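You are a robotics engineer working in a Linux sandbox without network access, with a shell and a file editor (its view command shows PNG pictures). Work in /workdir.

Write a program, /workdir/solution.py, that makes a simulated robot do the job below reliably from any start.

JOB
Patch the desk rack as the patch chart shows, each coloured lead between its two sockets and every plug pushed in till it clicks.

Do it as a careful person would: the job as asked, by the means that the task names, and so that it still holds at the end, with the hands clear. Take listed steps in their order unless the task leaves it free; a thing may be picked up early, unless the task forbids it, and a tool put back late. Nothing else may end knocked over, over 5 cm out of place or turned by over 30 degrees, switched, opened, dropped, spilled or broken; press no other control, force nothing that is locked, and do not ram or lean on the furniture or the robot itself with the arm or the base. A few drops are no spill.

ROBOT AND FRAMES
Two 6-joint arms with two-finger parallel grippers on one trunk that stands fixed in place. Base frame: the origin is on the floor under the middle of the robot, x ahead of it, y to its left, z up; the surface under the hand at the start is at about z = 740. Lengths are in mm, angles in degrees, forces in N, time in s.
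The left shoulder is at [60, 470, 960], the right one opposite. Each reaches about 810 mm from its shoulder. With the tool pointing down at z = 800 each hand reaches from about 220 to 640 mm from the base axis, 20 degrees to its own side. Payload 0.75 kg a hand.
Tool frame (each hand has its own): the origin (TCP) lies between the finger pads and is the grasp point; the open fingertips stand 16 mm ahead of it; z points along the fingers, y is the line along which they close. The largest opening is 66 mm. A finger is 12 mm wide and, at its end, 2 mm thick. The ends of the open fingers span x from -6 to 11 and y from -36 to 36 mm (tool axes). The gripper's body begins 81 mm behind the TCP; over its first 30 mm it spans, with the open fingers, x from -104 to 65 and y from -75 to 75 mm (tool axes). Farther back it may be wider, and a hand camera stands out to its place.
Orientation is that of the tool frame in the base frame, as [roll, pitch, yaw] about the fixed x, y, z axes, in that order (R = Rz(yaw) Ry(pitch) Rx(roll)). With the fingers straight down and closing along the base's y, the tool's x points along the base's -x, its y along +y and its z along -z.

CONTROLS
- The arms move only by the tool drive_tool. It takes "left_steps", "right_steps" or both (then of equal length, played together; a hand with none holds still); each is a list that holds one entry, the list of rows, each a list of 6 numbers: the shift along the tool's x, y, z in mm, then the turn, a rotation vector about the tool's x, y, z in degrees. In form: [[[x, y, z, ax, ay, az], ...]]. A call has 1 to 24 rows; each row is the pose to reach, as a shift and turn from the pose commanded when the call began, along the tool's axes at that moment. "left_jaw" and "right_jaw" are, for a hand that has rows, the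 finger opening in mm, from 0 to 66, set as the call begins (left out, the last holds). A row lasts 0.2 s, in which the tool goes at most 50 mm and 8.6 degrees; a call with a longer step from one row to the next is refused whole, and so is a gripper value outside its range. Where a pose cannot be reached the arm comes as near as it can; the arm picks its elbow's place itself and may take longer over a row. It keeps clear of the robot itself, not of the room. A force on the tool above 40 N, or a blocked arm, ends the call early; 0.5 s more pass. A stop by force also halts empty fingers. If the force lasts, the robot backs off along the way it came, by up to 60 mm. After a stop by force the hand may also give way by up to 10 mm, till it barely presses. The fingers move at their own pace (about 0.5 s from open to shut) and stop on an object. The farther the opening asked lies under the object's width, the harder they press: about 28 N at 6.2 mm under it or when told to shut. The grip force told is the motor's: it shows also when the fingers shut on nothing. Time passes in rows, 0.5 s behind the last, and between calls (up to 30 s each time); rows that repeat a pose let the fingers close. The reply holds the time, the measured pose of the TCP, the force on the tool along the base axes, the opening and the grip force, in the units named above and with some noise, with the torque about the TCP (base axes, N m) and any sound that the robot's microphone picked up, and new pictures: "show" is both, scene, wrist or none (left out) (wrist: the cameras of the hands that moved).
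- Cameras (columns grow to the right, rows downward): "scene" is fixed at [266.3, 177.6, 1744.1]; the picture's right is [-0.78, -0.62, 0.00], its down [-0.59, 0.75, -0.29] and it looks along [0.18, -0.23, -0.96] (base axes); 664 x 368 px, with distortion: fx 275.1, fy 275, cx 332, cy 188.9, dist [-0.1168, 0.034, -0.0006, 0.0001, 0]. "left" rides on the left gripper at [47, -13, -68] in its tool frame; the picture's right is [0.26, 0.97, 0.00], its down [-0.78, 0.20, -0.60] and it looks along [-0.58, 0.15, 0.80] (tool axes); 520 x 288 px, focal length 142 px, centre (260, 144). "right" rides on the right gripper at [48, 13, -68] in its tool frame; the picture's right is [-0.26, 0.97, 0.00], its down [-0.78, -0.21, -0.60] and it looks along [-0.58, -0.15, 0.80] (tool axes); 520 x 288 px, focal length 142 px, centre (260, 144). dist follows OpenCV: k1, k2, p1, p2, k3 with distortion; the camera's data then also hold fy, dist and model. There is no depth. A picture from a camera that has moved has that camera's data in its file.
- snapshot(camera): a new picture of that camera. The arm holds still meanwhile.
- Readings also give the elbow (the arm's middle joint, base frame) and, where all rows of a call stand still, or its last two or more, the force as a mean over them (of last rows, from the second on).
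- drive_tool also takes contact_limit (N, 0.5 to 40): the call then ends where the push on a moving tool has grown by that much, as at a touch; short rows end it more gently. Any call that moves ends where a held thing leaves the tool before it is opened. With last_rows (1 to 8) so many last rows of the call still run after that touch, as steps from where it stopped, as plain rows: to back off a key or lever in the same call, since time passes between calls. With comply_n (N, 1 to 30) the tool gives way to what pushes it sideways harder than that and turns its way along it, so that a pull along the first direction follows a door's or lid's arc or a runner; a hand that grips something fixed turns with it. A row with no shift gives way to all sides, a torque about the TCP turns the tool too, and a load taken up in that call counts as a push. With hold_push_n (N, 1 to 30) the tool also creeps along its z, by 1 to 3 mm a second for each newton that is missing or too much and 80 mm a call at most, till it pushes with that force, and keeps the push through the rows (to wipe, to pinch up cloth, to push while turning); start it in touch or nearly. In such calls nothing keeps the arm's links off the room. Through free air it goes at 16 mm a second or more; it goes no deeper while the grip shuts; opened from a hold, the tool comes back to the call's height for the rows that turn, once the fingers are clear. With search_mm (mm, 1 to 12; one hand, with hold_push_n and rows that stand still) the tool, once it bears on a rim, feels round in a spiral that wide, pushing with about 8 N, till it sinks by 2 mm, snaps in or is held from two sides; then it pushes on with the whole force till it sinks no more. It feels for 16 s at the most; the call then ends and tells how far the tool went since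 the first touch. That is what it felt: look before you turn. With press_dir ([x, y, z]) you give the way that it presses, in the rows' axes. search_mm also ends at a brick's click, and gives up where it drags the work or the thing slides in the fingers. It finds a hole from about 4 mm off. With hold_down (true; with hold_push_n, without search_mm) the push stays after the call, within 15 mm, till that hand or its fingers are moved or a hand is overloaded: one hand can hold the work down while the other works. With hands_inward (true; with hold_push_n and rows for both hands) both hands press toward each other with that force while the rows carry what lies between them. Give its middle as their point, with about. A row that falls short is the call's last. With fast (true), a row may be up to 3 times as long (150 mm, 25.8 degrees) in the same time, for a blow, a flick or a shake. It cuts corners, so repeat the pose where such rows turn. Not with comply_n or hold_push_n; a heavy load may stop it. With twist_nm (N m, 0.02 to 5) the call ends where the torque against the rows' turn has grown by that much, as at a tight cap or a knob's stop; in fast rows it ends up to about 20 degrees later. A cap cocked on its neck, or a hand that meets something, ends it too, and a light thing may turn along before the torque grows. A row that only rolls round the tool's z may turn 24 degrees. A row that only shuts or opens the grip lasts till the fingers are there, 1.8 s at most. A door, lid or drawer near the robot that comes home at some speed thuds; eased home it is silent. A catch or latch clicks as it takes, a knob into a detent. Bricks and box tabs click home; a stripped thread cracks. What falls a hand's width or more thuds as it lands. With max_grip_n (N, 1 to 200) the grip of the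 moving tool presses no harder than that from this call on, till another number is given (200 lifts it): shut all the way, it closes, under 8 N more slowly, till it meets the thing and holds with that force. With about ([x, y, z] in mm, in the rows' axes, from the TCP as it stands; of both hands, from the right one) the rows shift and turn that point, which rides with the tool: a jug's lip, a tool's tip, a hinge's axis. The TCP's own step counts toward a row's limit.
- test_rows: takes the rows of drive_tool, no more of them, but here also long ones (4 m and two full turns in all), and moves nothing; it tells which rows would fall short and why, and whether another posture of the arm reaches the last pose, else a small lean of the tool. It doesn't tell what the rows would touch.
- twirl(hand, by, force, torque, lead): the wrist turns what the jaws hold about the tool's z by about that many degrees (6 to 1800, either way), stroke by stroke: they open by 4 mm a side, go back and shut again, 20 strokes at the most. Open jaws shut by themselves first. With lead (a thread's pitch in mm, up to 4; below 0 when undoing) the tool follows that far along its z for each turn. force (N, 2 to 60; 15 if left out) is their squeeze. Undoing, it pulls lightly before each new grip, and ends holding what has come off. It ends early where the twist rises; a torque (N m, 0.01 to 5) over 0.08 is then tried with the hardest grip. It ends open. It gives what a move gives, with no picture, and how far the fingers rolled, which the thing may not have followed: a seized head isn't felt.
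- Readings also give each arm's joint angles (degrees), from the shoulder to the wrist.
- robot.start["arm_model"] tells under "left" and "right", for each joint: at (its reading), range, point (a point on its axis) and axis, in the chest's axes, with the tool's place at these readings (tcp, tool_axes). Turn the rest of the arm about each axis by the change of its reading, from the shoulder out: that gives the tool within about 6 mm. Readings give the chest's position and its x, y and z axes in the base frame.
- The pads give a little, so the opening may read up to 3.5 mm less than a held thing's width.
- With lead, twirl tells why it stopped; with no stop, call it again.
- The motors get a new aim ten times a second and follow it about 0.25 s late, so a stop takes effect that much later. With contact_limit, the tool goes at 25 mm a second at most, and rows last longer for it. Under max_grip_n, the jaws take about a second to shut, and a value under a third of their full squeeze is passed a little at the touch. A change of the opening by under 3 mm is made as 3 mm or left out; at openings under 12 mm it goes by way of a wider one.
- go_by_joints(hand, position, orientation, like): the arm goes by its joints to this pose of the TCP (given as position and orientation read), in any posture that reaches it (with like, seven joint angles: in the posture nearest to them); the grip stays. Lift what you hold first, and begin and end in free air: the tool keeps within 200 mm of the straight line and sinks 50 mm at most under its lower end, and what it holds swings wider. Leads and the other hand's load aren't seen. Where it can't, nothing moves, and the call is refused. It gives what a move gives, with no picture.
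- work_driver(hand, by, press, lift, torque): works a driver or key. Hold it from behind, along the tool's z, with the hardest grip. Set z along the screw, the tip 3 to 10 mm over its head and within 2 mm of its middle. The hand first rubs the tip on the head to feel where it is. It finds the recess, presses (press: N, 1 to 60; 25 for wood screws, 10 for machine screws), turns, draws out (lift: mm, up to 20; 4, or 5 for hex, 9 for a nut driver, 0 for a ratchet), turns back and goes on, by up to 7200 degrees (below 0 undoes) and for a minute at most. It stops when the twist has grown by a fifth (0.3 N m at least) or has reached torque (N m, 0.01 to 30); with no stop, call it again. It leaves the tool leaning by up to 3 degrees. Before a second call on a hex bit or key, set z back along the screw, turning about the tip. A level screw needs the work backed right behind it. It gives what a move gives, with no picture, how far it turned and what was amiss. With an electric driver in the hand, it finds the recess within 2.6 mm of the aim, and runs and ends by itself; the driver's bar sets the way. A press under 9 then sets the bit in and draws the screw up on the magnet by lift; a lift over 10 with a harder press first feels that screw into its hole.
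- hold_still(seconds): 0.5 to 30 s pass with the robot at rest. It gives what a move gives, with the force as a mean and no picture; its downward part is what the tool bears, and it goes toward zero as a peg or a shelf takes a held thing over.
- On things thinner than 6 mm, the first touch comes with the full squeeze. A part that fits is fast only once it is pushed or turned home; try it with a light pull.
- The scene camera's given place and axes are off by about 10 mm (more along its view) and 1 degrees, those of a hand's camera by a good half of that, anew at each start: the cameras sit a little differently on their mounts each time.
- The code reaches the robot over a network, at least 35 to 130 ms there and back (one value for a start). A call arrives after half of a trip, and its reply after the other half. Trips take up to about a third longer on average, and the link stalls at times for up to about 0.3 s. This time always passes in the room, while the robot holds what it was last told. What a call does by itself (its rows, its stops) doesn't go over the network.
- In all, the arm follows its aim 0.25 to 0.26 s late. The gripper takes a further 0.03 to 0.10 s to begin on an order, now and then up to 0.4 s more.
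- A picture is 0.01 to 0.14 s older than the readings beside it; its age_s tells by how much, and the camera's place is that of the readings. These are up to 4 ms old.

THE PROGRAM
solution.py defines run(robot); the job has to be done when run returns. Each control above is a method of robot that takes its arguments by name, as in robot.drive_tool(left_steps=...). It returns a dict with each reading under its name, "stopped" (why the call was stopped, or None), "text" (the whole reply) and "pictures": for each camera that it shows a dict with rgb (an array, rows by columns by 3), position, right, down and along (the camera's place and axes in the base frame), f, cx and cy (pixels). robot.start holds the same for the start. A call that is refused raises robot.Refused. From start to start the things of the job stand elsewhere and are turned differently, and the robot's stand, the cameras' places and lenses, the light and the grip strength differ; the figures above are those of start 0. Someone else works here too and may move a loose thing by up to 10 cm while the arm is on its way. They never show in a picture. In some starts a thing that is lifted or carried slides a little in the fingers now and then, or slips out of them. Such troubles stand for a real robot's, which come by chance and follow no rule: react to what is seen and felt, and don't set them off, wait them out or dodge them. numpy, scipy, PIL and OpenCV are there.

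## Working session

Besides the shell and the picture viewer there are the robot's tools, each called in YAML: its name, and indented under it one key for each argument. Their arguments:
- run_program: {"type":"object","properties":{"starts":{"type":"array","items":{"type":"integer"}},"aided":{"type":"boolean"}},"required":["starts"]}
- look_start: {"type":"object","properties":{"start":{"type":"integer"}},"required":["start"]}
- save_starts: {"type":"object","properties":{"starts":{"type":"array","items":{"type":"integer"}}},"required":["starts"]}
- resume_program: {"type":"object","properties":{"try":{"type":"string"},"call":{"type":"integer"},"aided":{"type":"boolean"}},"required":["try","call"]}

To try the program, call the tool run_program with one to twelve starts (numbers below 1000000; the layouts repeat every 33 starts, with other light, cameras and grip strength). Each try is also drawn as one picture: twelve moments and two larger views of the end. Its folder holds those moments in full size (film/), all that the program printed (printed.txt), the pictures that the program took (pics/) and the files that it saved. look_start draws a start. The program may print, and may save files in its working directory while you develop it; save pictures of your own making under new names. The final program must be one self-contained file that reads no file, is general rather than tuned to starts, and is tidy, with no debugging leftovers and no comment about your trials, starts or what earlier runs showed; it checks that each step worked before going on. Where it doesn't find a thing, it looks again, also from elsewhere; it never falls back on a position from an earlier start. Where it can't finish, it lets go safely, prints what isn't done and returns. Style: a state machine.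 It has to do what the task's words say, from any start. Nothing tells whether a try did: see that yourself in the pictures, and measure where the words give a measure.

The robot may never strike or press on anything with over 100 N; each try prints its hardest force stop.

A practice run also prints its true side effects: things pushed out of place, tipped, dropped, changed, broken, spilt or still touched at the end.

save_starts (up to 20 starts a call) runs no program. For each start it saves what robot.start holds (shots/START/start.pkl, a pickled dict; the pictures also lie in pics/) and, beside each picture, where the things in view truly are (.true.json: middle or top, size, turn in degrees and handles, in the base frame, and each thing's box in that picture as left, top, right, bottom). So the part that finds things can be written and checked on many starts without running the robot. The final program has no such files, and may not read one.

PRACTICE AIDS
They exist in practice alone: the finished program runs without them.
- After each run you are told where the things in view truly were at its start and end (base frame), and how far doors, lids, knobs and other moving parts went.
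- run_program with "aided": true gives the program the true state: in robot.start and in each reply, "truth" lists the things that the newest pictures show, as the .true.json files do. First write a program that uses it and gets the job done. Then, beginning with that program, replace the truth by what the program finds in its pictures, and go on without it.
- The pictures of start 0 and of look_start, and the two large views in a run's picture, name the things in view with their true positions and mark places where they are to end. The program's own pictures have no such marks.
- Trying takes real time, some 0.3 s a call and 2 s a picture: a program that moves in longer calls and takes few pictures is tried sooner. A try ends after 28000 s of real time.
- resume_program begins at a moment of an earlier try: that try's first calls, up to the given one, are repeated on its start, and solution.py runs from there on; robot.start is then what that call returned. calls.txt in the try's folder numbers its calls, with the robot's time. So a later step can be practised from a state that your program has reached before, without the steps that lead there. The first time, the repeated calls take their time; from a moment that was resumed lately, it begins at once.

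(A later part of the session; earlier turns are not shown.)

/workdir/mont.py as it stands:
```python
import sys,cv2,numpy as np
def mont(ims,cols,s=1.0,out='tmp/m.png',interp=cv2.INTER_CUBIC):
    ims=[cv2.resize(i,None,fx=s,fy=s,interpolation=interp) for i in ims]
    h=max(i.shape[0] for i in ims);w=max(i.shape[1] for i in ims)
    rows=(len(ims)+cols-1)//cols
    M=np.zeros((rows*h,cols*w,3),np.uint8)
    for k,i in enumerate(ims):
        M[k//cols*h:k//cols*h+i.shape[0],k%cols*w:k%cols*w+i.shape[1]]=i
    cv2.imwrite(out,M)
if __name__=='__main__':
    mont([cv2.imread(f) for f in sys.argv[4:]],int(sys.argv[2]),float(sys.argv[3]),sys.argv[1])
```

```bash
cd /workdir; python3 mont.py tmp/a.png 4 0.78 shots/{13,14,15,16,17,18,19,20,21,22,23,24,25,26,27,28,29,30,31,32}/pics/000_scene.png; python3 -c "
import json,pickle,numpy as np
for s in range(33):
    T={}
    names=set()
    for c in ['scene','left','right']:
        for t in json.load(open(f'shots/{s}/pics/000_{c}.true.json'))['things']:
            names.add(t['name'])
            if 'plug' in t['name']: T[(t['name'].split()[0],*t['centre'])]=(t['yaw'],t['tilt'])
    print(s,' '.join(f'{k[0][0]}({k[1]:.0f},{k[2]:.0f},{k[3]:.0f};{v[0]+90:.0f})' for k,v in sorted(T.items(),key=lambda a:-a[0][2])), [n for n in names if 'patch' not in n])
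"
```

```text
0 y(469,208,747;-23) y(449,160,747;-23) r(482,100,747;-14) r(469,49,747;-14) w(463,-57,747;-30) w(437,-102,747;-30) b(488,-202,747;-4) b(484,-254,747;-4) g(481,-331,747;-1) g(479,-383,747;-1) []
1 y(457,319,747;4) y(461,269,747;3) r(419,211,747;-8) r(417,164,747;-9) w(481,115,747;5) w(485,63,747;5) b(459,-41,747;13) b(471,-92,747;14) g(452,-227,747;25) g(474,-274,747;25) []
2 y(412,267,747;9) y(420,212,747;6) r(469,117,747;-24) r(448,69,747;-23) w(467,-106,747;21) w(491,-151,747;21) b(479,-222,747;-12) b(470,-265,747;-9) g(489,-324,747;3) g(492,-375,747;3) []
3 y(431,194,747;38) y(464,155,748;37) r(483,88,747;-8) r(467,39,747;-6) w(470,-31,747;-12) w(459,-82,747;-11) b(466,-208,747;-20) b(448,-257,747;-20) g(408,-358,747;5) g(413,-410,747;6) []
4 y(450,295,747;14) y(460,257,747;19) r(438,170,747;-2) r(441,114,747;-4) w(442,64,747;6) w(448,12,747;7) b(449,-110,747;-21) b(431,-158,747;-21) g(389,-255,747;-4) g(385,-306,747;-4) []
5 y(473,272,747;10) y(482,221,747;11) r(457,180,747;-13) r(443,123,747;-16) w(460,72,747;4) w(462,21,747;3) b(427,-116,747;31) b(453,-160,747;31) g(397,-243,747;3) g(400,-295,747;3) []
6 y(402,304,747;29) y(431,260,747;31) r(410,120,747;-30) r(387,83,747;-28) w(438,15,747;-10) w(429,-36,747;-10) b(418,-129,747;-6) b(412,-180,747;-6) g(492,-245,747;-7) g(486,-296,747;-6) []
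7 y(406,340,747;-19) y(389,291,747;-19) r(418,182,747;-8) r(411,130,747;-8) w(445,42,747;-2) w(443,-10,747;-2) b(455,-115,747;-5) b(450,-167,747;-5) g(493,-247,747;-9) g(484,-298,747;-9) []
8 y(412,337,747;15) y(422,288,747;14) r(459,213,747;-4) r(458,162,747;-4) w(464,106,747;15) w(468,55,747;17) b(484,-39,747;-8) b(479,-86,747;-6) g(444,-169,747;-9) g(436,-220,747;-9) []
9 y(390,341,747;31) y(416,296,747;31) r(400,167,747;19) r(423,122,747;19) w(412,79,747;4) w(418,20,747;2) b(392,-38,747;12) b(398,-91,747;15) g(421,-205,747;197) g(400,-246,748;162) []
10 y(410,295,747;-12) y(399,244,747;-12) r(454,114,747;-10) r(441,52,748;-16) w(481,-14,747;-24) w(461,-61,747;-23) b(408,-119,747;-2) b(407,-171,747;-2) g(464,-231,747;-28) g(439,-277,747;-27) []
11 y(487,337,747;-22) y(468,288,747;-22) r(454,113,747;-10) r(445,61,747;-10) w(459,-5,747;-10) w(450,-56,747;-10) b(321,-131,747;89) b(442,-151,748;60) g(471,-229,747;-4) g(459,-281,747;-2) []
12 y(412,332,747;-8) y(405,281,747;-8) r(427,194,747;-18) r(411,144,747;-18) w(426,56,747;-1) w(424,4,747;-1) b(415,-73,747;3) b(418,-125,747;3) g(422,-212,747;-4) g(418,-264,747;-4) []
13 y(452,326,747;-10) y(443,275,747;-10) r(422,159,747;-4) r(418,108,747;-4) w(477,61,747;8) w(485,9,747;8) b(432,-113,747;-1) b(429,-167,747;-1) g(437,-254,747;-20) g(420,-302,747;-20) []
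14 y(452,324,747;-19) y(435,275,747;-19) r(460,153,747;-17) r(445,103,747;-17) w(458,23,747;-3) w(456,-29,747;-3) b(447,-86,747;-8) b(439,-131,747;-8) g(450,-233,747;10) g(459,-284,747;10) []
15 y(415,209,747;22) y(435,161,747;22) r(378,12,747;11) r(390,-37,747;11) w(391,-114,747;-14) w(378,-165,747;-15) b(420,-273,747;0) b(420,-325,747;0) g(431,-399,747;-10) g(422,-451,747;-10) []
16 y(445,304,747;37) y(479,250,747;32) r(452,174,747;-19) r(438,130,747;-16) w(383,44,747;29) w(436,-6,747;24) b(457,-112,747;-27) b(408,-153,747;-29) g(473,-314,747;15) g(487,-364,747;16) []
17 y(369,231,747;5) y(374,179,747;5) r(418,64,747;-15) r(405,14,747;-15) w(356,-62,747;54) w(428,-108,748;40) b(420,-201,747;-29) b(371,-246,747;-33) g(437,-321,747;-9) g(429,-372,747;-9) []
18 y(467,279,747;29) y(492,233,747;29) r(412,141,747;-26) r(384,95,747;-27) w(486,66,747;-15) w(473,16,747;-14) b(461,-88,747;5) b(465,-140,747;5) g(431,-281,747;23) g(451,-328,747;23) []
19 y(392,319,747;-23) y(370,273,747;-22) r(488,213,747;-31) r(461,169,747;-31) w(445,36,747;25) w(484,-19,747;22) b(454,-103,747;198) b(432,-143,748;162) g(424,-172,747;0) g(424,-224,747;0) []
20 y(431,317,747;26) y(454,270,747;26) r(394,146,748;203) r(417,103,747;165) w(467,-6,747;-18) w(444,-61,747;-22) b(458,-121,747;-34) b(433,-168,747;-32) g(452,-247,747;16) g(466,-297,747;16) []
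21 y(433,370,747;-8) y(426,319,747;-8) r(415,229,747;-22) r(396,181,747;-22) w(433,97,747;11) w(442,46,747;11) b(393,-15,747;25) b(397,-45,747;30) g(374,-123,747;8) g(392,-176,747;5) []
22 y(399,271,747;-30) y(374,226,747;-30) r(448,148,747;-14) r(436,97,747;-13) w(445,-28,747;-3) w(443,-80,747;-3) b(423,-131,747;7) b(431,-181,747;7) g(421,-280,747;-29) g(396,-326,747;-29) []
23 y(459,278,747;0) y(459,226,747;0) r(442,131,747;-7) r(436,79,747;-7) w(424,-24,747;21) w(443,-73,747;21) b(461,-184,747;4) b(465,-236,747;4) g(491,-361,747;0) g(491,-413,747;0) []
24 y(369,341,747;7) y(376,290,747;7) r(487,247,747;-11) r(477,196,747;-11) w(458,121,747;4) w(461,69,747;4) b(462,-46,747;2) b(464,-98,747;3) g(428,-232,747;27) g(452,-278,747;27) []
25 y(441,345,747;26) y(462,299,747;27) r(466,210,748;-25) r(437,170,747;-24) w(438,94,747;0) w(438,42,747;0) b(468,-116,748;16) b(482,-172,747;15) g(492,-237,747;-36) g(462,-279,747;-35) []
26 y(433,304,747;13) y(445,253,747;13) r(444,117,747;3) r(449,73,748;6) w(491,29,747;-2) w(489,-23,747;-2) b(447,-116,747;1) b(443,-166,747;0) g(465,-237,747;-29) g(440,-282,747;-29) []
27 y(427,322,747;18) y(443,273,747;18) r(441,124,747;16) r(456,74,747;17) w(433,21,747;10) w(446,-28,747;11) b(424,-103,747;-8) b(420,-152,747;-8) g(483,-296,747;-16) g(469,-346,747;-16) []
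28 y(469,264,747;-26) y(446,218,747;-26) r(437,152,747;-18) r(421,103,747;-18) w(451,32,747;-8) w(444,-19,747;-8) b(418,-132,747;11) b(417,-191,747;6) g(428,-263,747;-11) g(432,-312,747;-11) []
29 y(465,306,747;14) y(478,256,747;15) r(434,113,747;9) r(442,62,747;10) w(489,10,747;-22) w(470,-38,747;-22) b(427,-127,747;1) b(428,-179,747;1) g(451,-263,747;22) g(471,-311,747;23) []
30 y(376,252,747;-2) y(374,200,747;-2) r(383,131,747;33) r(409,87,747;34) w(441,32,747;4) w(444,-19,747;4) b(398,-99,747;10) b(407,-150,747;11) g(413,-266,747;19) g(430,-315,747;19) []
31 y(489,282,747;-7) y(483,230,747;-7) r(434,152,747;-10) r(425,101,747;-10) w(452,-15,747;6) w(463,-56,748;9) b(449,-124,747;-32) b(419,-167,747;-31) g(444,-249,747;21) g(463,-297,747;22) []
32 y(416,307,747;14) y(427,259,749;17) r(470,217,747;-21) r(444,177,747;-20) w(493,61,747;-35) w(463,19,747;-35) b(429,-104,747;25) b(453,-152,747;23) g(465,-211,747;4) g(468,-263,747;4) []
```

View /workdir/tmp/a.png

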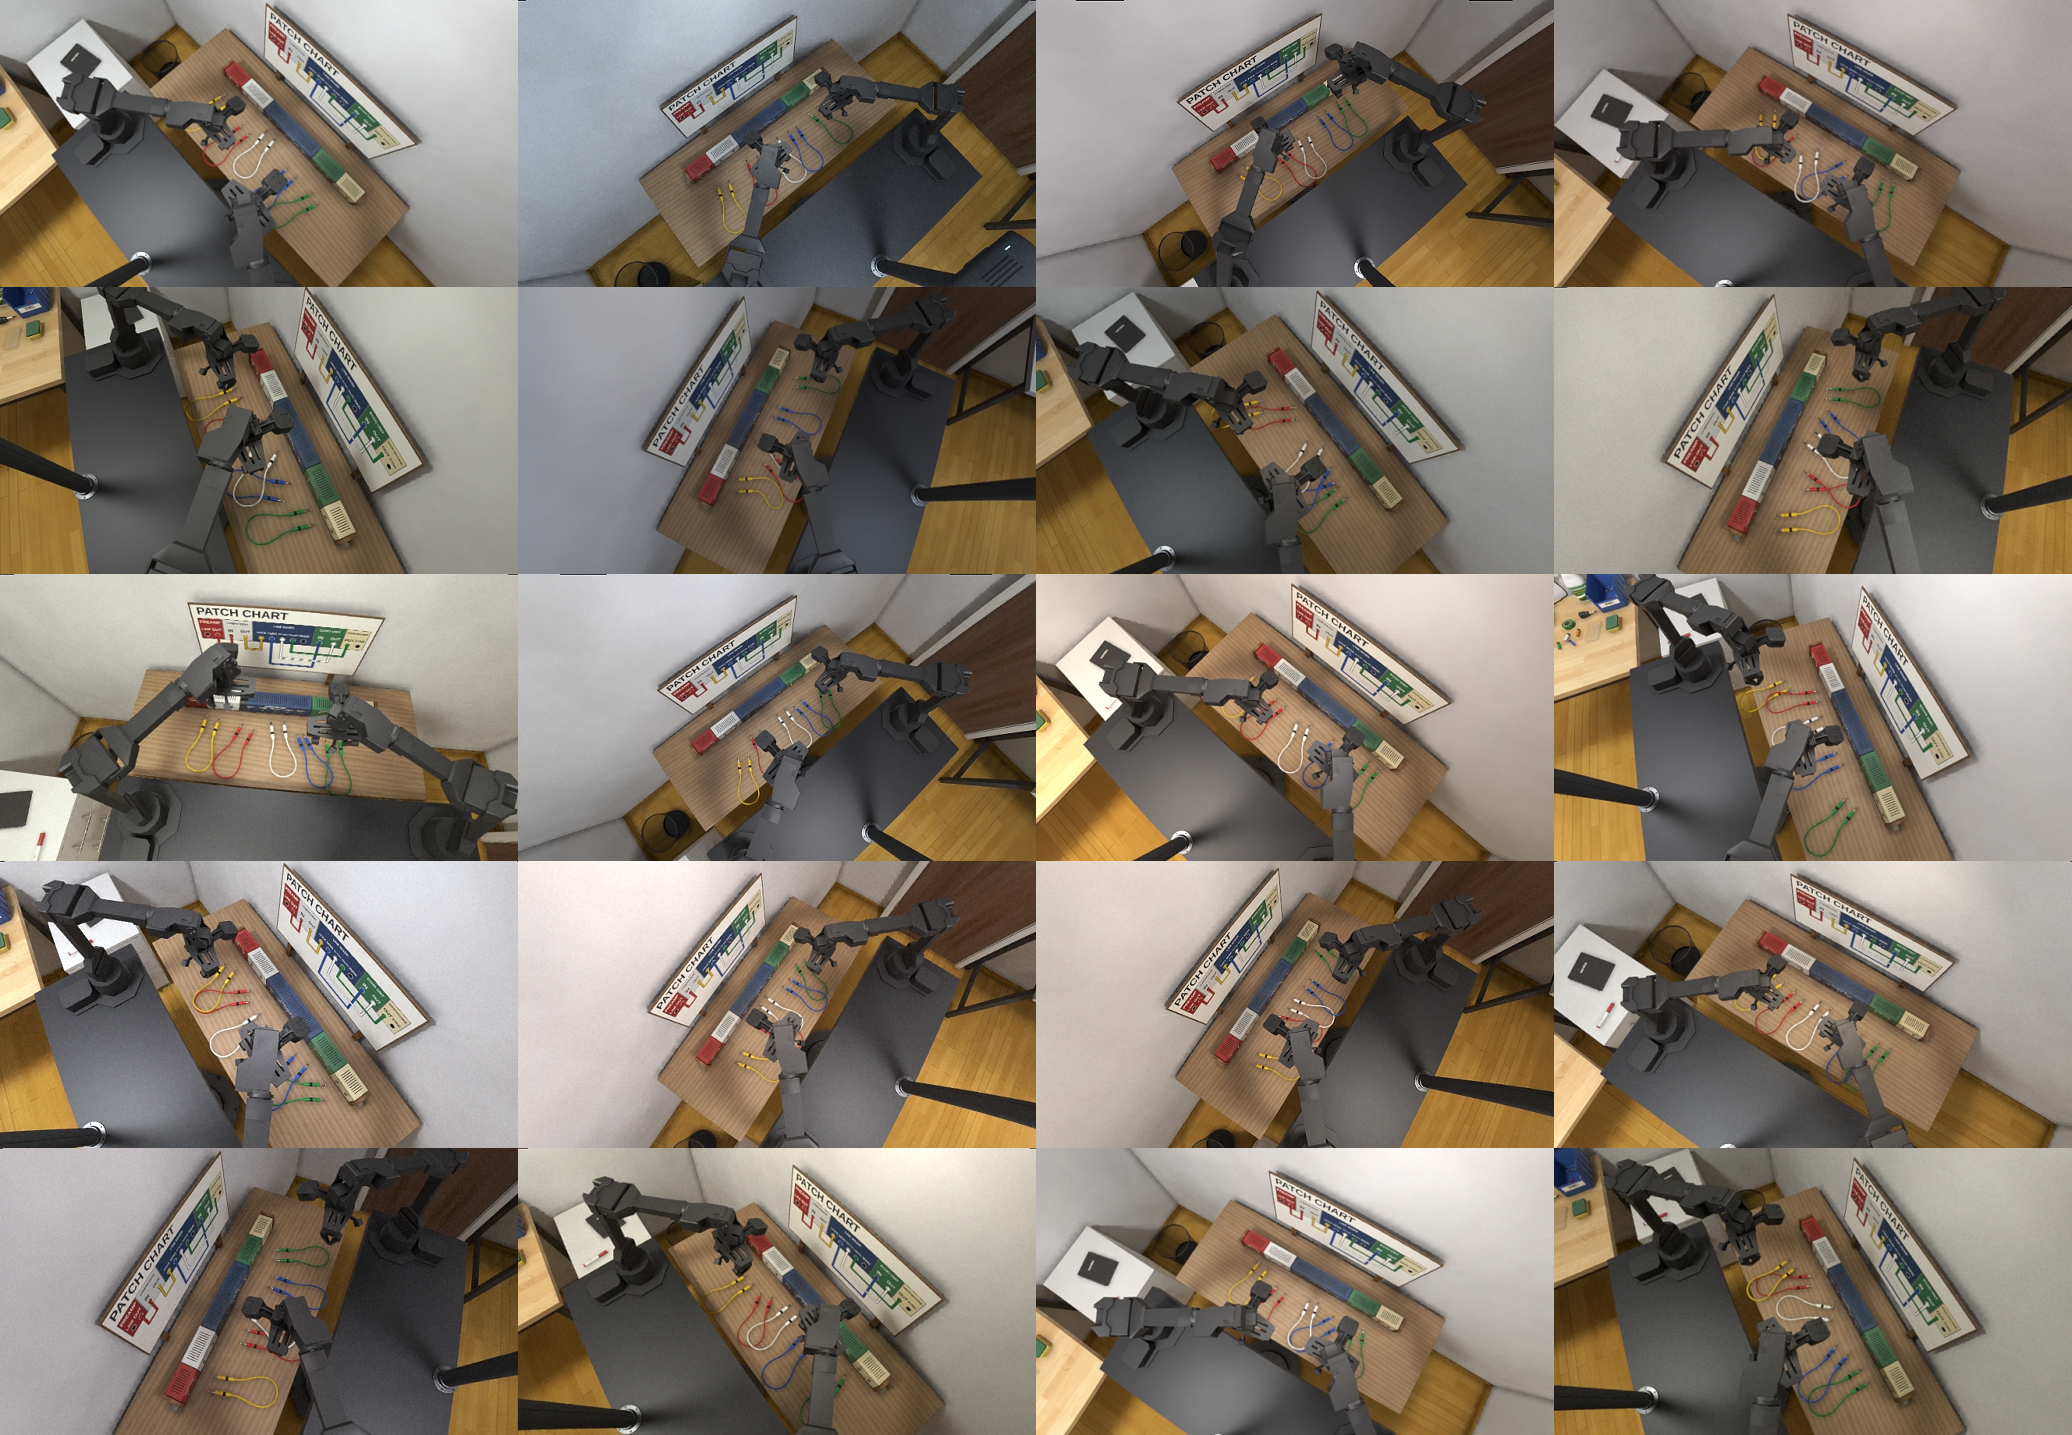

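```bash
cd /workdir; cat > lib0.py <<'E'
import numpy as np, pickle
from scipy.spatial.transform import Rotation as Rot
def R_of(rpy): return Rot.from_euler('xyz',rpy,degrees=True).as_matrix()
def rv(v): return Rot.from_rotvec(np.radians(v)).as_matrix()
def lg(R): return np.degrees(Rot.from_matrix(R).as_rotvec())
DOWN=np.diag([-1.,1,-1])
def tool_R(yaw=0,pitch=0,roll=0,flip=False):
    """yaw about base z, roll about plug axis, pitch: fingers lean forward"""
    R=rv([0,0,yaw])@rv([roll,0,0])@rv([0,-pitch,0])@DOWN
    return R@rv([0,0,180]) if flip else R
class Kin:
    def __init__(s,m,chest,axes):
        idx=[0,1,3,4,5,6]
        A=np.array(axes).T; c=np.array(chest)
        s.q0=np.array(m['at'])[idx]; s.lim=np.array(m['range'])[idx]
        s.P=np.array(m['point'])[idx]@A.T+c; s.A=np.array(m['axis'])[idx]@A.T
        s.A/=np.linalg.norm(s.A,axis=1)[:,None]
        s.p0=A@np.array(m['tcp'])+c; s.R0=Rot.from_matrix(A@np.array(m['tool_axes']).T).as_matrix()
    def fk(s,q,jac=False):
        R=np.eye(3);t=np.zeros(3);ax=[];pt=[]
        for i in range(6):
            ax.append(R@s.A[i]);pt.append(R@s.P[i]+t)
            Ri=rv(s.A[i]*(q[i]-s.q0[i]))
            t=t+R@(s.P[i]-Ri@s.P[i]);R=R@Ri
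        p=R@s.p0+t;Rt=R@s.R0
        if not jac: return p,Rt
        J=np.zeros((6,6))
        for i in range(6):
            J[:3,i]=np.cross(ax[i],p-pt[i])*np.pi/180;J[3:,i]=ax[i]
        return p,Rt,J
    def ik(s,p,R,q,n=60):
        q=np.array(q,float)
        for _ in range(n):
            pc,Rc,J=s.fk(q,True)
            e=np.r_[p-pc,lg(R@Rc.T)]
            if np.abs(e).max()<1e-3: return q,True
            d=np.linalg.solve(J.T@J+1e-3*np.eye(6),J.T@e)
            q+=d*min(1,15/np.abs(d).max())
        return q,False
class Rig:
    def __init__(s,robot):
        s.r=robot; s.last=robot.start; s.log=[]
        s.cmd={h:(np.array(s.last[h+'_position']),R_of(s.last[h+'_orientation'])) for h in('left','right')}
        s.rec('start',s.last)
    def rec(s,tag,rep):
        s.last=rep
        s.log.append(dict(tag=tag,cmd=dict(s.cmd),rep=rep))
    def meas(s,h): return np.array(s.last[h+'_position']),R_of(s.last[h+'_orientation'])
    def path(s,h,poses,tag='',**kw):
        while poses:
            part,poses=poses[:24],poses[24:]
            p0,R0=s.cmd[h]
            rows=[[*(R0.T@(p-p0)),*lg(R0.T@R)] for p,R in part]
            k=dict(kw)
            if 'jaw' in k: k[h+'_jaw']=k.pop('jaw')
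            if poses: k.pop('show',None)
            rep=s.r.drive_tool(**{h+'_steps':[[[float(x) for x in r] for r in rows]]},**k)
            s.cmd[h]=part[-1]
            s.rec(tag,rep)
            if rep['stopped']: print('STOP',tag,rep['stopped']); break
        return rep
    def line(s,a,b,step=35,astep=7,hold=0):
        (p0,R0),(p,R)=a,b
        w=lg(R0.T@R); n=int(max(1,np.ceil(np.linalg.norm(p-p0)/step),np.ceil(np.linalg.norm(w)/astep)))
        return [(p0+(p-p0)*k/n,R0@rv(w*k/n)) for k in range(1,n+1)]+[(p,R)]*hold
    def go(s,h,p,R,tag='',step=35,hold=0,**kw):
        rep=s.path(h,s.line(s.cmd[h],(np.array(p,float),R),step,hold=hold),tag,**kw)
        pm,Rm=s.meas(h)
        print(tag,h,'t',rep['time'],'err',np.round(pm-p,1),np.round(lg(Rm@R.T),1),'q',rep[h+'_joint angles'],'F',rep[h+'_ft_force'],'w',rep[h+'_gripper_width'])
        return rep
    def save(s,n='log.pkl'): pickle.dump(s.log,open(n,'wb'))
E
cat > exp1.py <<'E'
def run(robot):
    import os; print(os.getcwd(), os.listdir('.'), os.path.exists('/workdir/lib0.py'))
    g=Rig(robot)
    try:
        g.go('right',[330,-400,1000],tool_R(),'park')
        r=g.go('left',[400,200,900],tool_R(),'a',show='wrist'); print(r['text'])
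        g.go('left',[450,200,830],tool_R(0,20),'b',show='wrist')
        g.go('left',[480,200,800],tool_R(0,30),'c',show='wrist')
        g.go('left',[480,200,800],tool_R(0,30),'c2',show='wrist',jaw=14,hold=4)
        g.go('left',[480,100,800],tool_R(0,30),'c3',show='wrist',jaw=66,hold=4)
        g.go('left',[400,200,920],tool_R(0,0),'d')
        g.go('left',[400,200,920],tool_R(90,0),'e',show='wrist')
        g.go('left',[400,200,920],tool_R(179,0),'f',show='both')
        g.go('left',[450,200,900],tool_R(0,30,0,True),'g',show='both')
        g.go('left',[450,200,880],tool_R(0,60,0,True),'h',show='both')
        g.go('left',[450,200,820],tool_R(0,30,0,True),'i',show='both')
        g.go('left',[510,200,800],tool_R(0,30,0,True),'j',show='both',jaw=14)
    finally:
        g.save()
E
cat > k1.py <<'E'
from lib0 import *
d=pickle.load(open('shots/0/start.pkl','rb'))
K=Kin(d['arm_model']['left'],d['chest position'],d['chest axes'])
for y in (90,-90):
    print(K.ik(np.array([400,200,920.]),tool_R(y),K.q0))
E
python3 k1.py
```

```text
(array([3.84146411e+01, 1.87827811e+01, 9.16802369e+01, 3.47113251e-02,
       6.95050392e+01, 1.28357974e+02]), True)
(array([ 3.84370862e+01,  1.87885160e+01,  9.16713740e+01, -3.72786446e-02,
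        6.95621821e+01, -5.15943993e+01]), True)
```

```bash
cd /workdir; sed -i 's/tool_R(90,0)/tool_R(-90,0)/; s/tool_R(179,0)/tool_R(-179,0)/' exp1.py; cat lib0.py exp1.py > solution.py
```

```text
(no output)
```

run_program:
  starts: [0]
  aided: true

```text
start 0: the program ran to its end; ended at 24 s after 13 calls; force stops 0; side effects: none; picture: runs/004_start0/film.png
truly, at the start (base frame, mm): red patch lead middle [356.0, 104.0, 744.0]; red patch plug middle [482.0, 100.0, 747.0], turned -104.0 degrees; red patch plug middle [469.0, 49.0, 747.0], turned -104.0 degrees; yellow patch lead middle [345.0, 232.0, 744.0]; yellow patch plug middle [469.0, 208.0, 747.0], turned -113.0 degrees; yellow patch plug middle [449.0, 160.0, 747.0], turned -113.0 degrees; blue patch lead middle [362.0, -219.0, 744.0]; blue patch plug middle [488.0, -202.0, 747.0], turned -94.0 degrees; blue patch plug middle [484.0, -254.0, 747.0], turned -94.0 degrees; white patch lead middle [343.0, -17.0, 744.0]; white patch plug middle [463.0, -57.0, 747.0], turned -120.0 degrees; white patch plug middle [437.0, -102.0, 747.0], turned -120.0 degrees; green patch lead middle [356.0, -354.0, 744.0]; green patch plug middle [481.0, -331.0, 747.0], turned -91.0 degrees; green patch plug middle [479.0, -383.0, 747.0], turned -91.0 degrees
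truly, at the end (base frame, mm): red patch lead middle [356.0, 104.0, 744.0]; red patch plug middle [482.0, 100.0, 747.0], turned -104.0 degrees; red patch plug middle [469.0, 49.0, 747.0], turned -104.0 degrees; yellow patch lead middle [345.0, 232.0, 744.0]; yellow patch plug middle [469.0, 208.0, 747.0], turned -113.0 degrees; yellow patch plug middle [449.0, 160.0, 747.0], turned -113.0 degrees; blue patch lead middle [362.0, -219.0, 744.0]; blue patch plug middle [488.0, -202.0, 747.0], turned -94.0 degrees; blue patch plug middle [484.0, -254.0, 747.0], turned -94.0 degrees; white patch lead middle [343.0, -17.0, 744.0]; white patch plug middle [463.0, -57.0, 747.0], turned -120.0 degrees; white patch plug middle [437.0, -102.0, 747.0], turned -120.0 degrees; green patch lead middle [356.0, -354.0, 744.0]; green patch plug middle [481.0, -331.0, 747.0], turned -91.0 degrees; green patch plug middle [479.0, -383.0, 747.0], turned -91.0 degrees
/workdir/runs/004_start0 ['.link', 'solution.py', 'printed.txt', 'pics'] True
park right t 2.0 err [ 2.4  1.1 -2. ] [ 0.4  0.8 -0.1] q [14.2, -12.8, 0.0, 115.9, 0.6, 77.6, 14.1] F [5.0, 1.6, 1.1] w 66.0
a left t 3.5 err [ 0.  -3.2 -8.5] [ 0.6  1.1 -0.3] q [38.7, 22.0, 0.0, 92.5, 0.2, 66.7, 38.2] F [6.4, -5.4, -1.7] w 66.0
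time: 3.5
left_position: [400.0, 196.8, 891.5]
left_orientation: [179.4, -1.1, 179.7]
left_ft_force: [6.4, -5.4, -1.7]
left_moment: [0.13, 0.08, -0.01]
left_gripper_width: 66.0
left_grasp_force: 0.1
left_joint angles: [38.7, 22.0, 0.0, 92.5, 0.2, 66.7, 38.2]
left_elbow: [191.0, 364.8, 1215.9]
right_position: [331.7, -399.8, 997.6]
right_orientation: [179.5, -0.8, 179.8]
right_ft_force: [4.9, 2.9, 0.9]
right_moment: [-0.09, 0.2, -0.02]
right_gripper_width: 66.0
right_grasp_force: 0.1
right_joint angles: [14.0, -12.9, 0.0, 116.1, 0.7, 77.5, 14.0]
right_elbow: [50.8, -472.0, 1265.9]
left joints allow a turn about the tool's z of: [210.0, -130.0]
chest position: [-0.0, -0.2, 959.9]
chest axes: [[1.0, 0.0, 0.0], [0.0, 1.0, 0.0], [0.0, 0.0, 1.0]]
b left t 4.7 err [ 2.6 -1.7  8.2] [-0.9 -0.1  0.4] q [39.7, 25.2, 0.0, 101.8, -19.6, 38.5, 54.0] F [0.8, -0.6, 2.2] w 66.0
c left t 5.7 err [ 2.4 -2.6  7.7] [-0.9 -0.   0.3] q [40.0, 30.6, 0.0, 103.1, -41.3, 28.4, 74.3] F [0.4, -0.1, 1.9] w 66.0
c2 left t 7.7 err [ 2.7 -3.6  6.2] [-1.1 -0.5  0.1] q [40.1, 30.8, 0.0, 103.4, -42.6, 27.6, 75.7] F [0.7, -0.3, 2.8] w 13.9
c3 left t 9.7 err [ 0.5 -0.4  3.7] [-0.5 -0.4  0.2] q [49.1, 41.0, 0.0, 83.7, -36.1, 39.8, 74.5] F [-5.3, 6.3, 1.7] w 65.6
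d left t 11.4 err [ 0.3 -2.1 -9.9] [-0.   0.4 -0. ] q [38.5, 20.0, 0.0, 91.8, 0.3, 68.6, 38.4] F [6.1, -4.7, -0.8] w 65.6
e left t 14.6 err [-2.3 -0.1 -8.4] [0.4 1.4 0.2] q [38.4, 19.9, 0.0, 91.7, 0.5, 69.7, -51.6] F [-1.4, 0.3, -3.3] w 65.6
f left t 17.8 err [-1.9 -0.4 -7.4] [0.4 1.3 0.1] q [38.4, 19.8, 0.0, 91.6, 0.5, 69.7, -140.7] F [2.2, -1.8, -1.5] w 65.6
g left t 19.4 err [-0.2  0.7 -5.3] [0.3 1.2 0.5] q [42.7, 17.2, 0.0, 104.9, -31.0, 40.5, -116.1] F [5.6, -3.7, -1.6] w 65.6
h left t 21.0 err [ 2.3 -2.1  8.6] [-1.5 -0.   0.4] q [51.0, 20.1, 0.0, 120.8, -99.5, 42.8, -44.2] F [0.7, 0.1, 3.3] w 65.6
i left t 22.6 err [-1.3 -2.4  5.6] [-0.5 -0.6 -0.6] q [43.2, 24.8, 0.0, 109.7, -44.2, 29.1, -101.2] F [-5.4, 3.9, 1.2] w 65.6
j left t 24.1 err [-1.5 -5.7  5.1] [-0.9 -0.1 -0.2] q [38.0, 33.9, 0.0, 97.4, -37.9, 29.0, -111.6] F [-5.3, 4.3, 1.5] w 13.9
```

```bash
cd /workdir; ls runs/004_start0 runs/004_start0/pics runs/004_start0/film; cat runs/004_start0/calls.txt | cut -c1-200; cd runs/004_start0/pics; python3 ../../../mont.py /workdir/tmp/a.png 2 1.9 $(ls *left.png | sed -n '3p;4p;5p;9p;10p;11p;12p;13p')
```

```text
runs/004_start0:
calls.txt
film
film.png
log.pkl
pics
printed.txt
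solution.py

runs/004_start0/film:
00_0s.png
01_6s.png
02_6s.png
03_11s.png
04_18s.png
05_19s.png
06_19s.png
07_21s.png
08_23s.png
09_24s.png
10_24s.png
11_24s.png

runs/004_start0/pics:
000_left.json
000_left.png
000_right.json
000_right.png
000_scene.json
000_scene.png
002_left.json
002_left.png
003_left.json
003_left.png
004_left.json
004_left.png
006_left.json
006_left.png
007_left.json
007_left.png
010_left.json
010_left.png
011_left.json
011_left.png
011_scene.json
011_scene.png
012_left.json
012_left.png
012_scene.json
012_scene.png
013_left.json
013_left.png
013_scene.json
013_scene.png
014_left.json
014_left.png
014_scene.json
014_scene.png
015_left.json
015_left.png
015_scene.json
015_scene.png
1 2.0 s drive_tool
2 3.5 s drive_tool
3 4.7 s drive_tool
4 5.7 s drive_tool
5 7.7 s drive_tool
6 9.7 s drive_tool
7 11.4 s drive_tool
8 14.6 s drive_tool
9 17.8 s drive_tool
10 19.4 s drive_tool
11 21.0 s drive_tool
12 22.6 s drive_tool
13 24.1 s drive_tool
```

View /workdir/tmp/a.png

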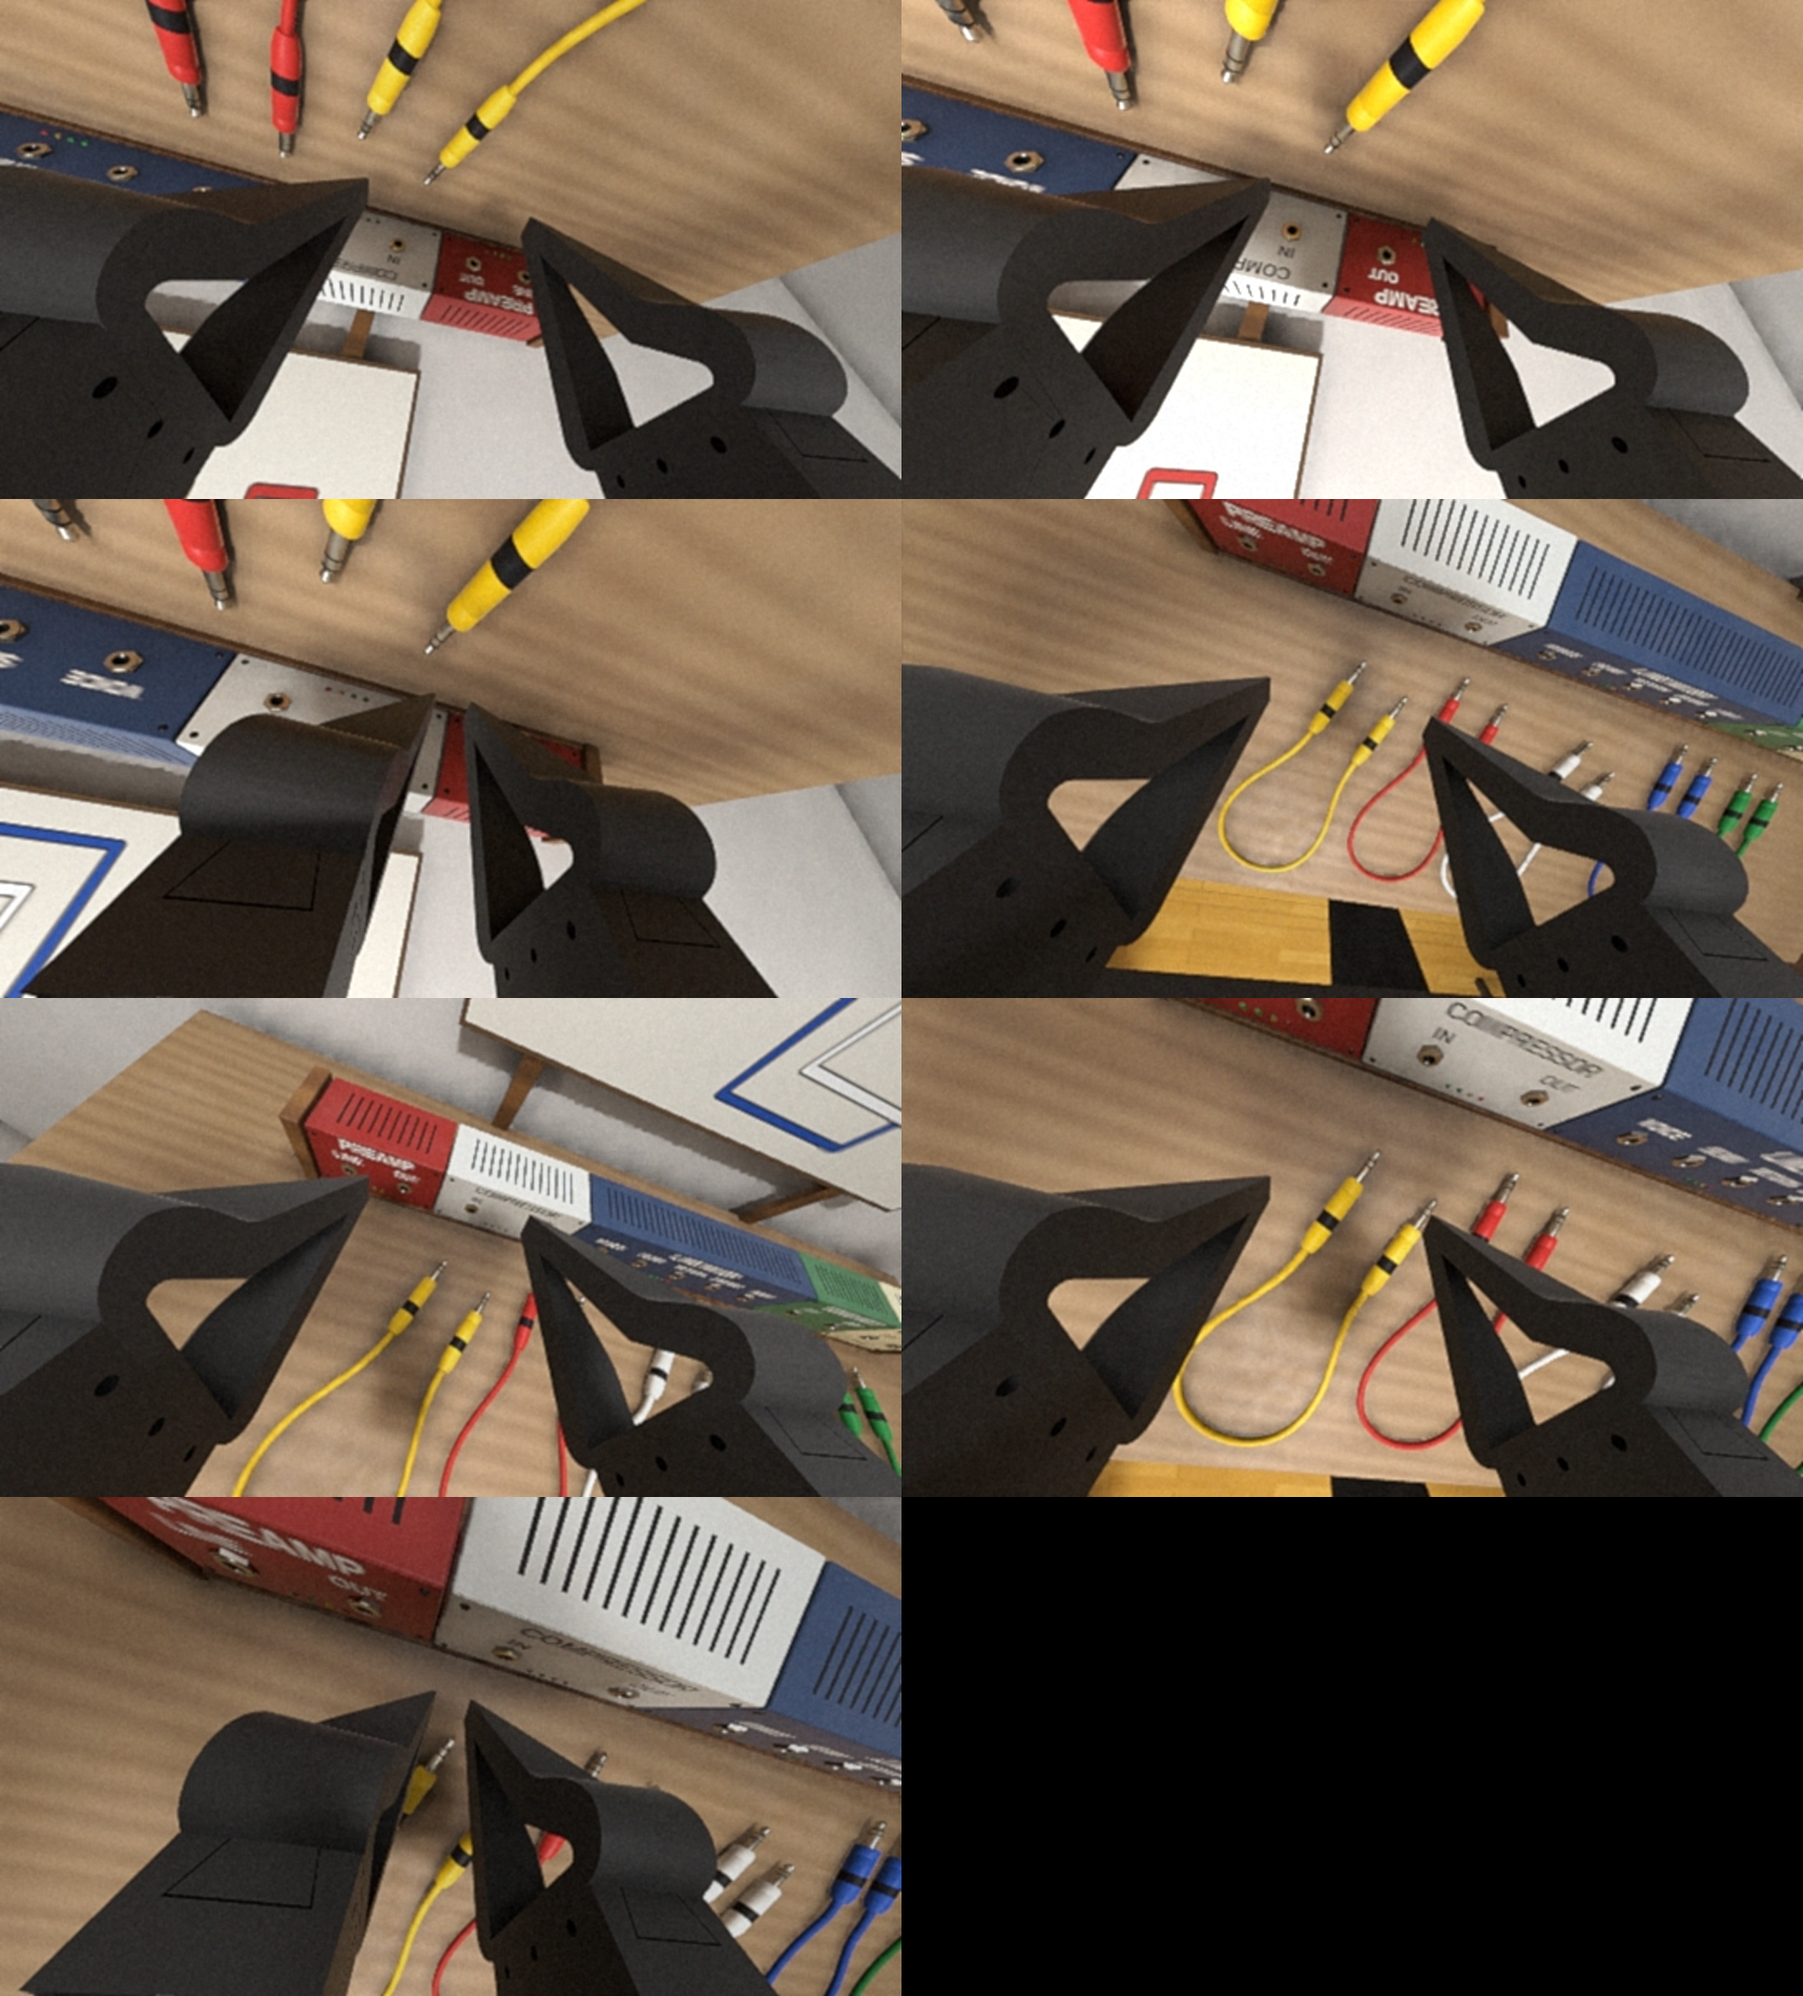

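```bash
cd /workdir; python3 -c "
import cv2
for f in ['film.png','film/11_24s.png']: print(cv2.imread('runs/004_start0/'+f).shape)"; ls -la --time-style=full-iso runs/004_start0 runs/004_start0/.link
```

```text
(1000, 1280, 3)
(400, 640, 3)
runs/004_start0:
total 11192
drwxr-xr-x 4 agent agent     4096 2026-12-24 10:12:48.357442500 +0000 .
drwxr-xr-x 4 agent agent     4096 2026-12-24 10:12:24.205441481 +0000 ..
-rw-r--r-- 1 agent agent      258 1970-01-01 00:00:00.000000000 +0000 calls.txt
drwxr-xr-x 2 agent agent     4096 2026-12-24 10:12:48.349442500 +0000 film
-rw-r--r-- 1 agent agent  1113082 1970-01-01 00:00:00.000000000 +0000 film.png
-rw-r--r-- 1 agent agent 10312511 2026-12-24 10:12:43.729442305 +0000 log.pkl
drwxr-xr-x 2 agent agent     4096 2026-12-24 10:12:43.660246444 +0000 pics
-rw-r--r-- 1 agent agent     2430 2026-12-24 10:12:43.697442304 +0000 printed.txt
-rw-r--r-- 1 agent agent     4377 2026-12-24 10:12:24.208938922 +0000 solution.pyls: cannot access 'runs/004_start0/.link': No such file or directory
```

View /workdir/runs/004_start0/film.png

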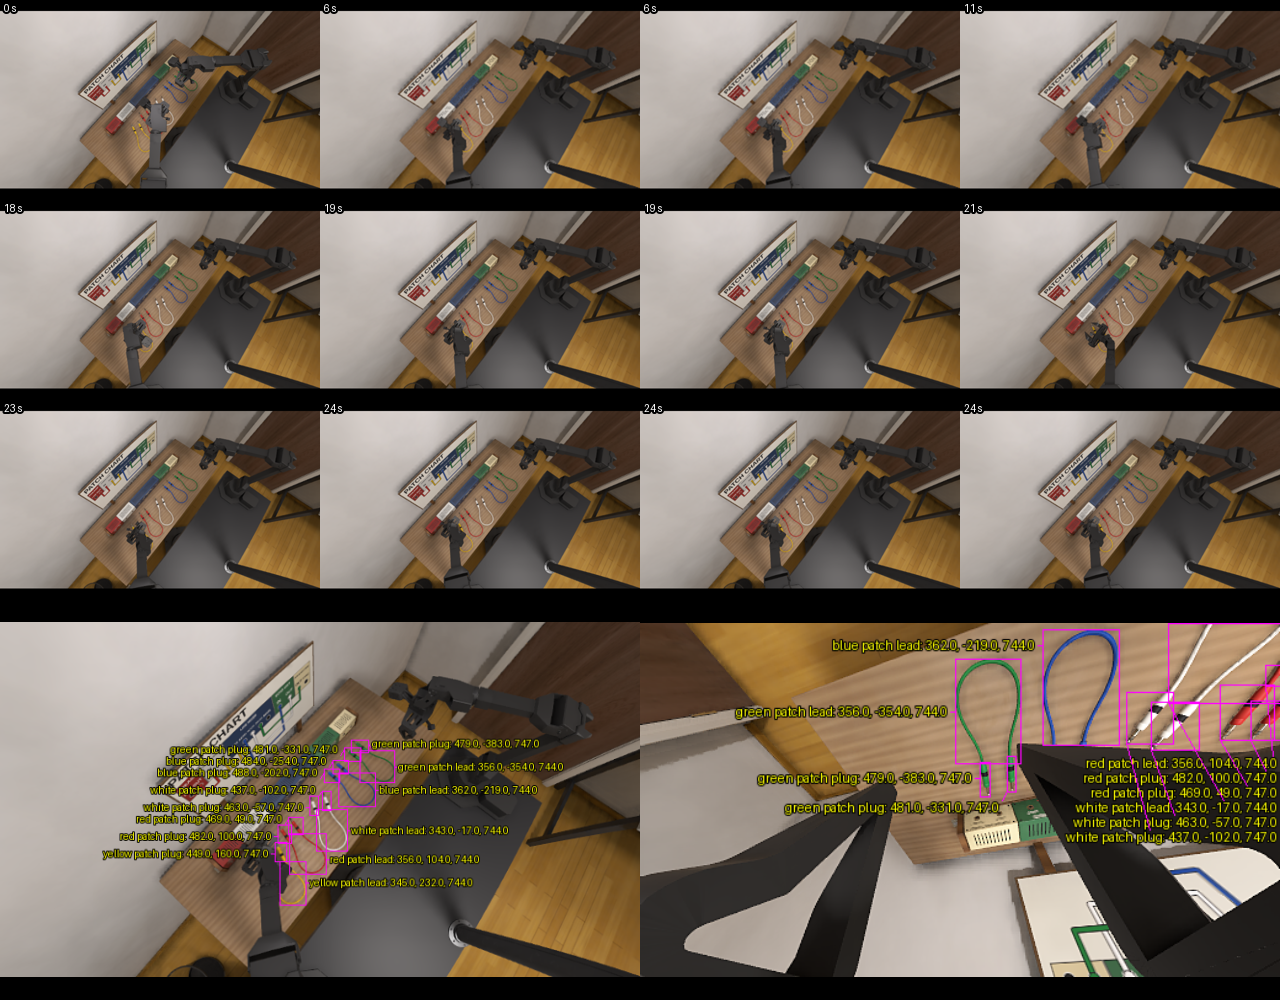

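```bash
cd /workdir; cat > cam0.py <<'E'
import numpy as np, cv2, pickle
def proj(c,P):
    P=np.asarray(P,float); d=P-np.array(c['position'])
    z=d@np.array(c['along']); x=d@np.array(c['right'])/z; y=d@np.array(c['down'])/z
    if 'dist' in c:
        k1,k2,p1,p2,k3=c['dist']; r=x*x+y*y; s=1+r*(k1+r*(k2+r*k3))
        x,y=x*s+2*p1*x*y+p2*(r+2*x*x),y*s+p1*(r+2*y*y)+2*p2*x*y
    u=np.stack([c['cx']+c['f']*x,c['cy']+c.get('fy',c['f'])*y],-1)
    u[z<1]=-1e3
    return u
def rect(c,o,a,b,w,h):
    """picture of the plane o + a*col + b*row"""
    i,j=np.meshgrid(np.arange(w),np.arange(h))
    u=proj(c,np.array(o,float)+i[...,None]*np.array(a,float)+j[...,None]*np.array(b,float)).astype(np.float32)-0.5
    return cv2.remap(np.ascontiguousarray(c['rgb'][...,::-1]),u[...,0],u[...,1],cv2.INTER_CUBIC)
E
python3 -c "
from cam0 import *; from mont import mont
ims=[]
for s in [0,1,4,7,10,15,21,23,24,30]:
    d=pickle.load(open(f'shots/{s}/start.pkl','rb'))
    im=rect(d['pictures']['scene'],[780,550,740],[0,-1.2,0],[-1.2,0,0],920,300)
    for x in (600,500,700): cv2.line(im,(0,int((780-x)/1.2)),(40,int((780-x)/1.2)),(255,0,255))
    for y in range(-400,500,100): cv2.line(im,(int((550-y)/1.2),280),(int((550-y)/1.2),300),(255,0,255) if y else (0,0,0))
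    ims.append(im)
    print({c:(p['f'],p['cx'],p['cy'],p.get('dist'),p['rgb'].shape) for c,p in d['pictures'].items()})
mont(ims,2,1,'tmp/a.png')
"
```

```text
{'scene': (275.1, 332.0, 188.9, array([-1.168e-01,  3.400e-02, -6.000e-04,  1.000e-04,  0.000e+00]), (368, 664, 3)), 'right': (141.5, 260.0, 144.0, None, (288, 520, 3)), 'left': (141.5, 260.0, 144.0, None, (288, 520, 3))}
{'scene': (455.5, 332.0, 188.9, array([-1.168e-01,  3.400e-02, -6.000e-04,  1.000e-04,  0.000e+00]), (368, 664, 3)), 'right': (141.5, 260.0, 144.0, None, (288, 520, 3)), 'left': (141.5, 260.0, 144.0, None, (288, 520, 3))}
{'scene': (415.6, 332.0, 188.9, array([-1.168e-01,  3.400e-02, -6.000e-04,  1.000e-04,  0.000e+00]), (368, 664, 3)), 'right': (141.5, 260.0, 144.0, None, (288, 520, 3)), 'left': (141.5, 260.0, 144.0, None, (288, 520, 3))}
{'scene': (434.0, 332.0, 188.9, array([-1.168e-01,  3.400e-02, -6.000e-04,  1.000e-04,  0.000e+00]), (368, 664, 3)), 'right': (141.5, 260.0, 144.0, None, (288, 520, 3)), 'left': (141.5, 260.0, 144.0, None, (288, 520, 3))}
{'scene': (354.5, 332.0, 188.9, array([-1.168e-01,  3.400e-02, -6.000e-04,  1.000e-04,  0.000e+00]), (368, 664, 3)), 'right': (141.5, 260.0, 144.0, None, (288, 520, 3)), 'left': (141.5, 260.0, 144.0, None, (288, 520, 3))}
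{'scene': (267.1, 332.0, 188.9, array([-1.168e-01,  3.400e-02, -6.000e-04,  1.000e-04,  0.000e+00]), (368, 664, 3)), 'right': (141.5, 260.0, 144.0, None, (288, 520, 3)), 'left': (141.5, 260.0, 144.0, None, (288, 520, 3))}
{'scene': (338.5, 332.0, 188.9, array([-1.168e-01,  3.400e-02, -6.000e-04,  1.000e-04,  0.000e+00]), (368, 664, 3)), 'right': (141.5, 260.0, 144.0, None, (288, 520, 3)), 'left': (141.5, 260.0, 144.0, None, (288, 520, 3))}
{'scene': (307.0, 332.0, 188.9, array([-1.168e-01,  3.400e-02, -6.000e-04,  1.000e-04,  0.000e+00]), (368, 664, 3)), 'right': (141.5, 260.0, 144.0, None, (288, 520, 3)), 'left': (141.5, 260.0, 144.0, None, (288, 520, 3))}
{'scene': (326.4, 332.0, 188.9, array([-1.168e-01,  3.400e-02, -6.000e-04,  1.000e-04,  0.000e+00]), (368, 664, 3)), 'right': (141.5, 260.0, 144.0, None, (288, 520, 3)), 'left': (141.5, 260.0, 144.0, None, (288, 520, 3))}
{'scene': (342.7, 332.0, 188.9, array([-1.168e-01,  3.400e-02, -6.000e-04,  1.000e-04,  0.000e+00]), (368, 664, 3)), 'right': (141.5, 260.0, 144.0, None, (288, 520, 3)), 'left': (141.5, 260.0, 144.0, None, (288, 520, 3))}
```

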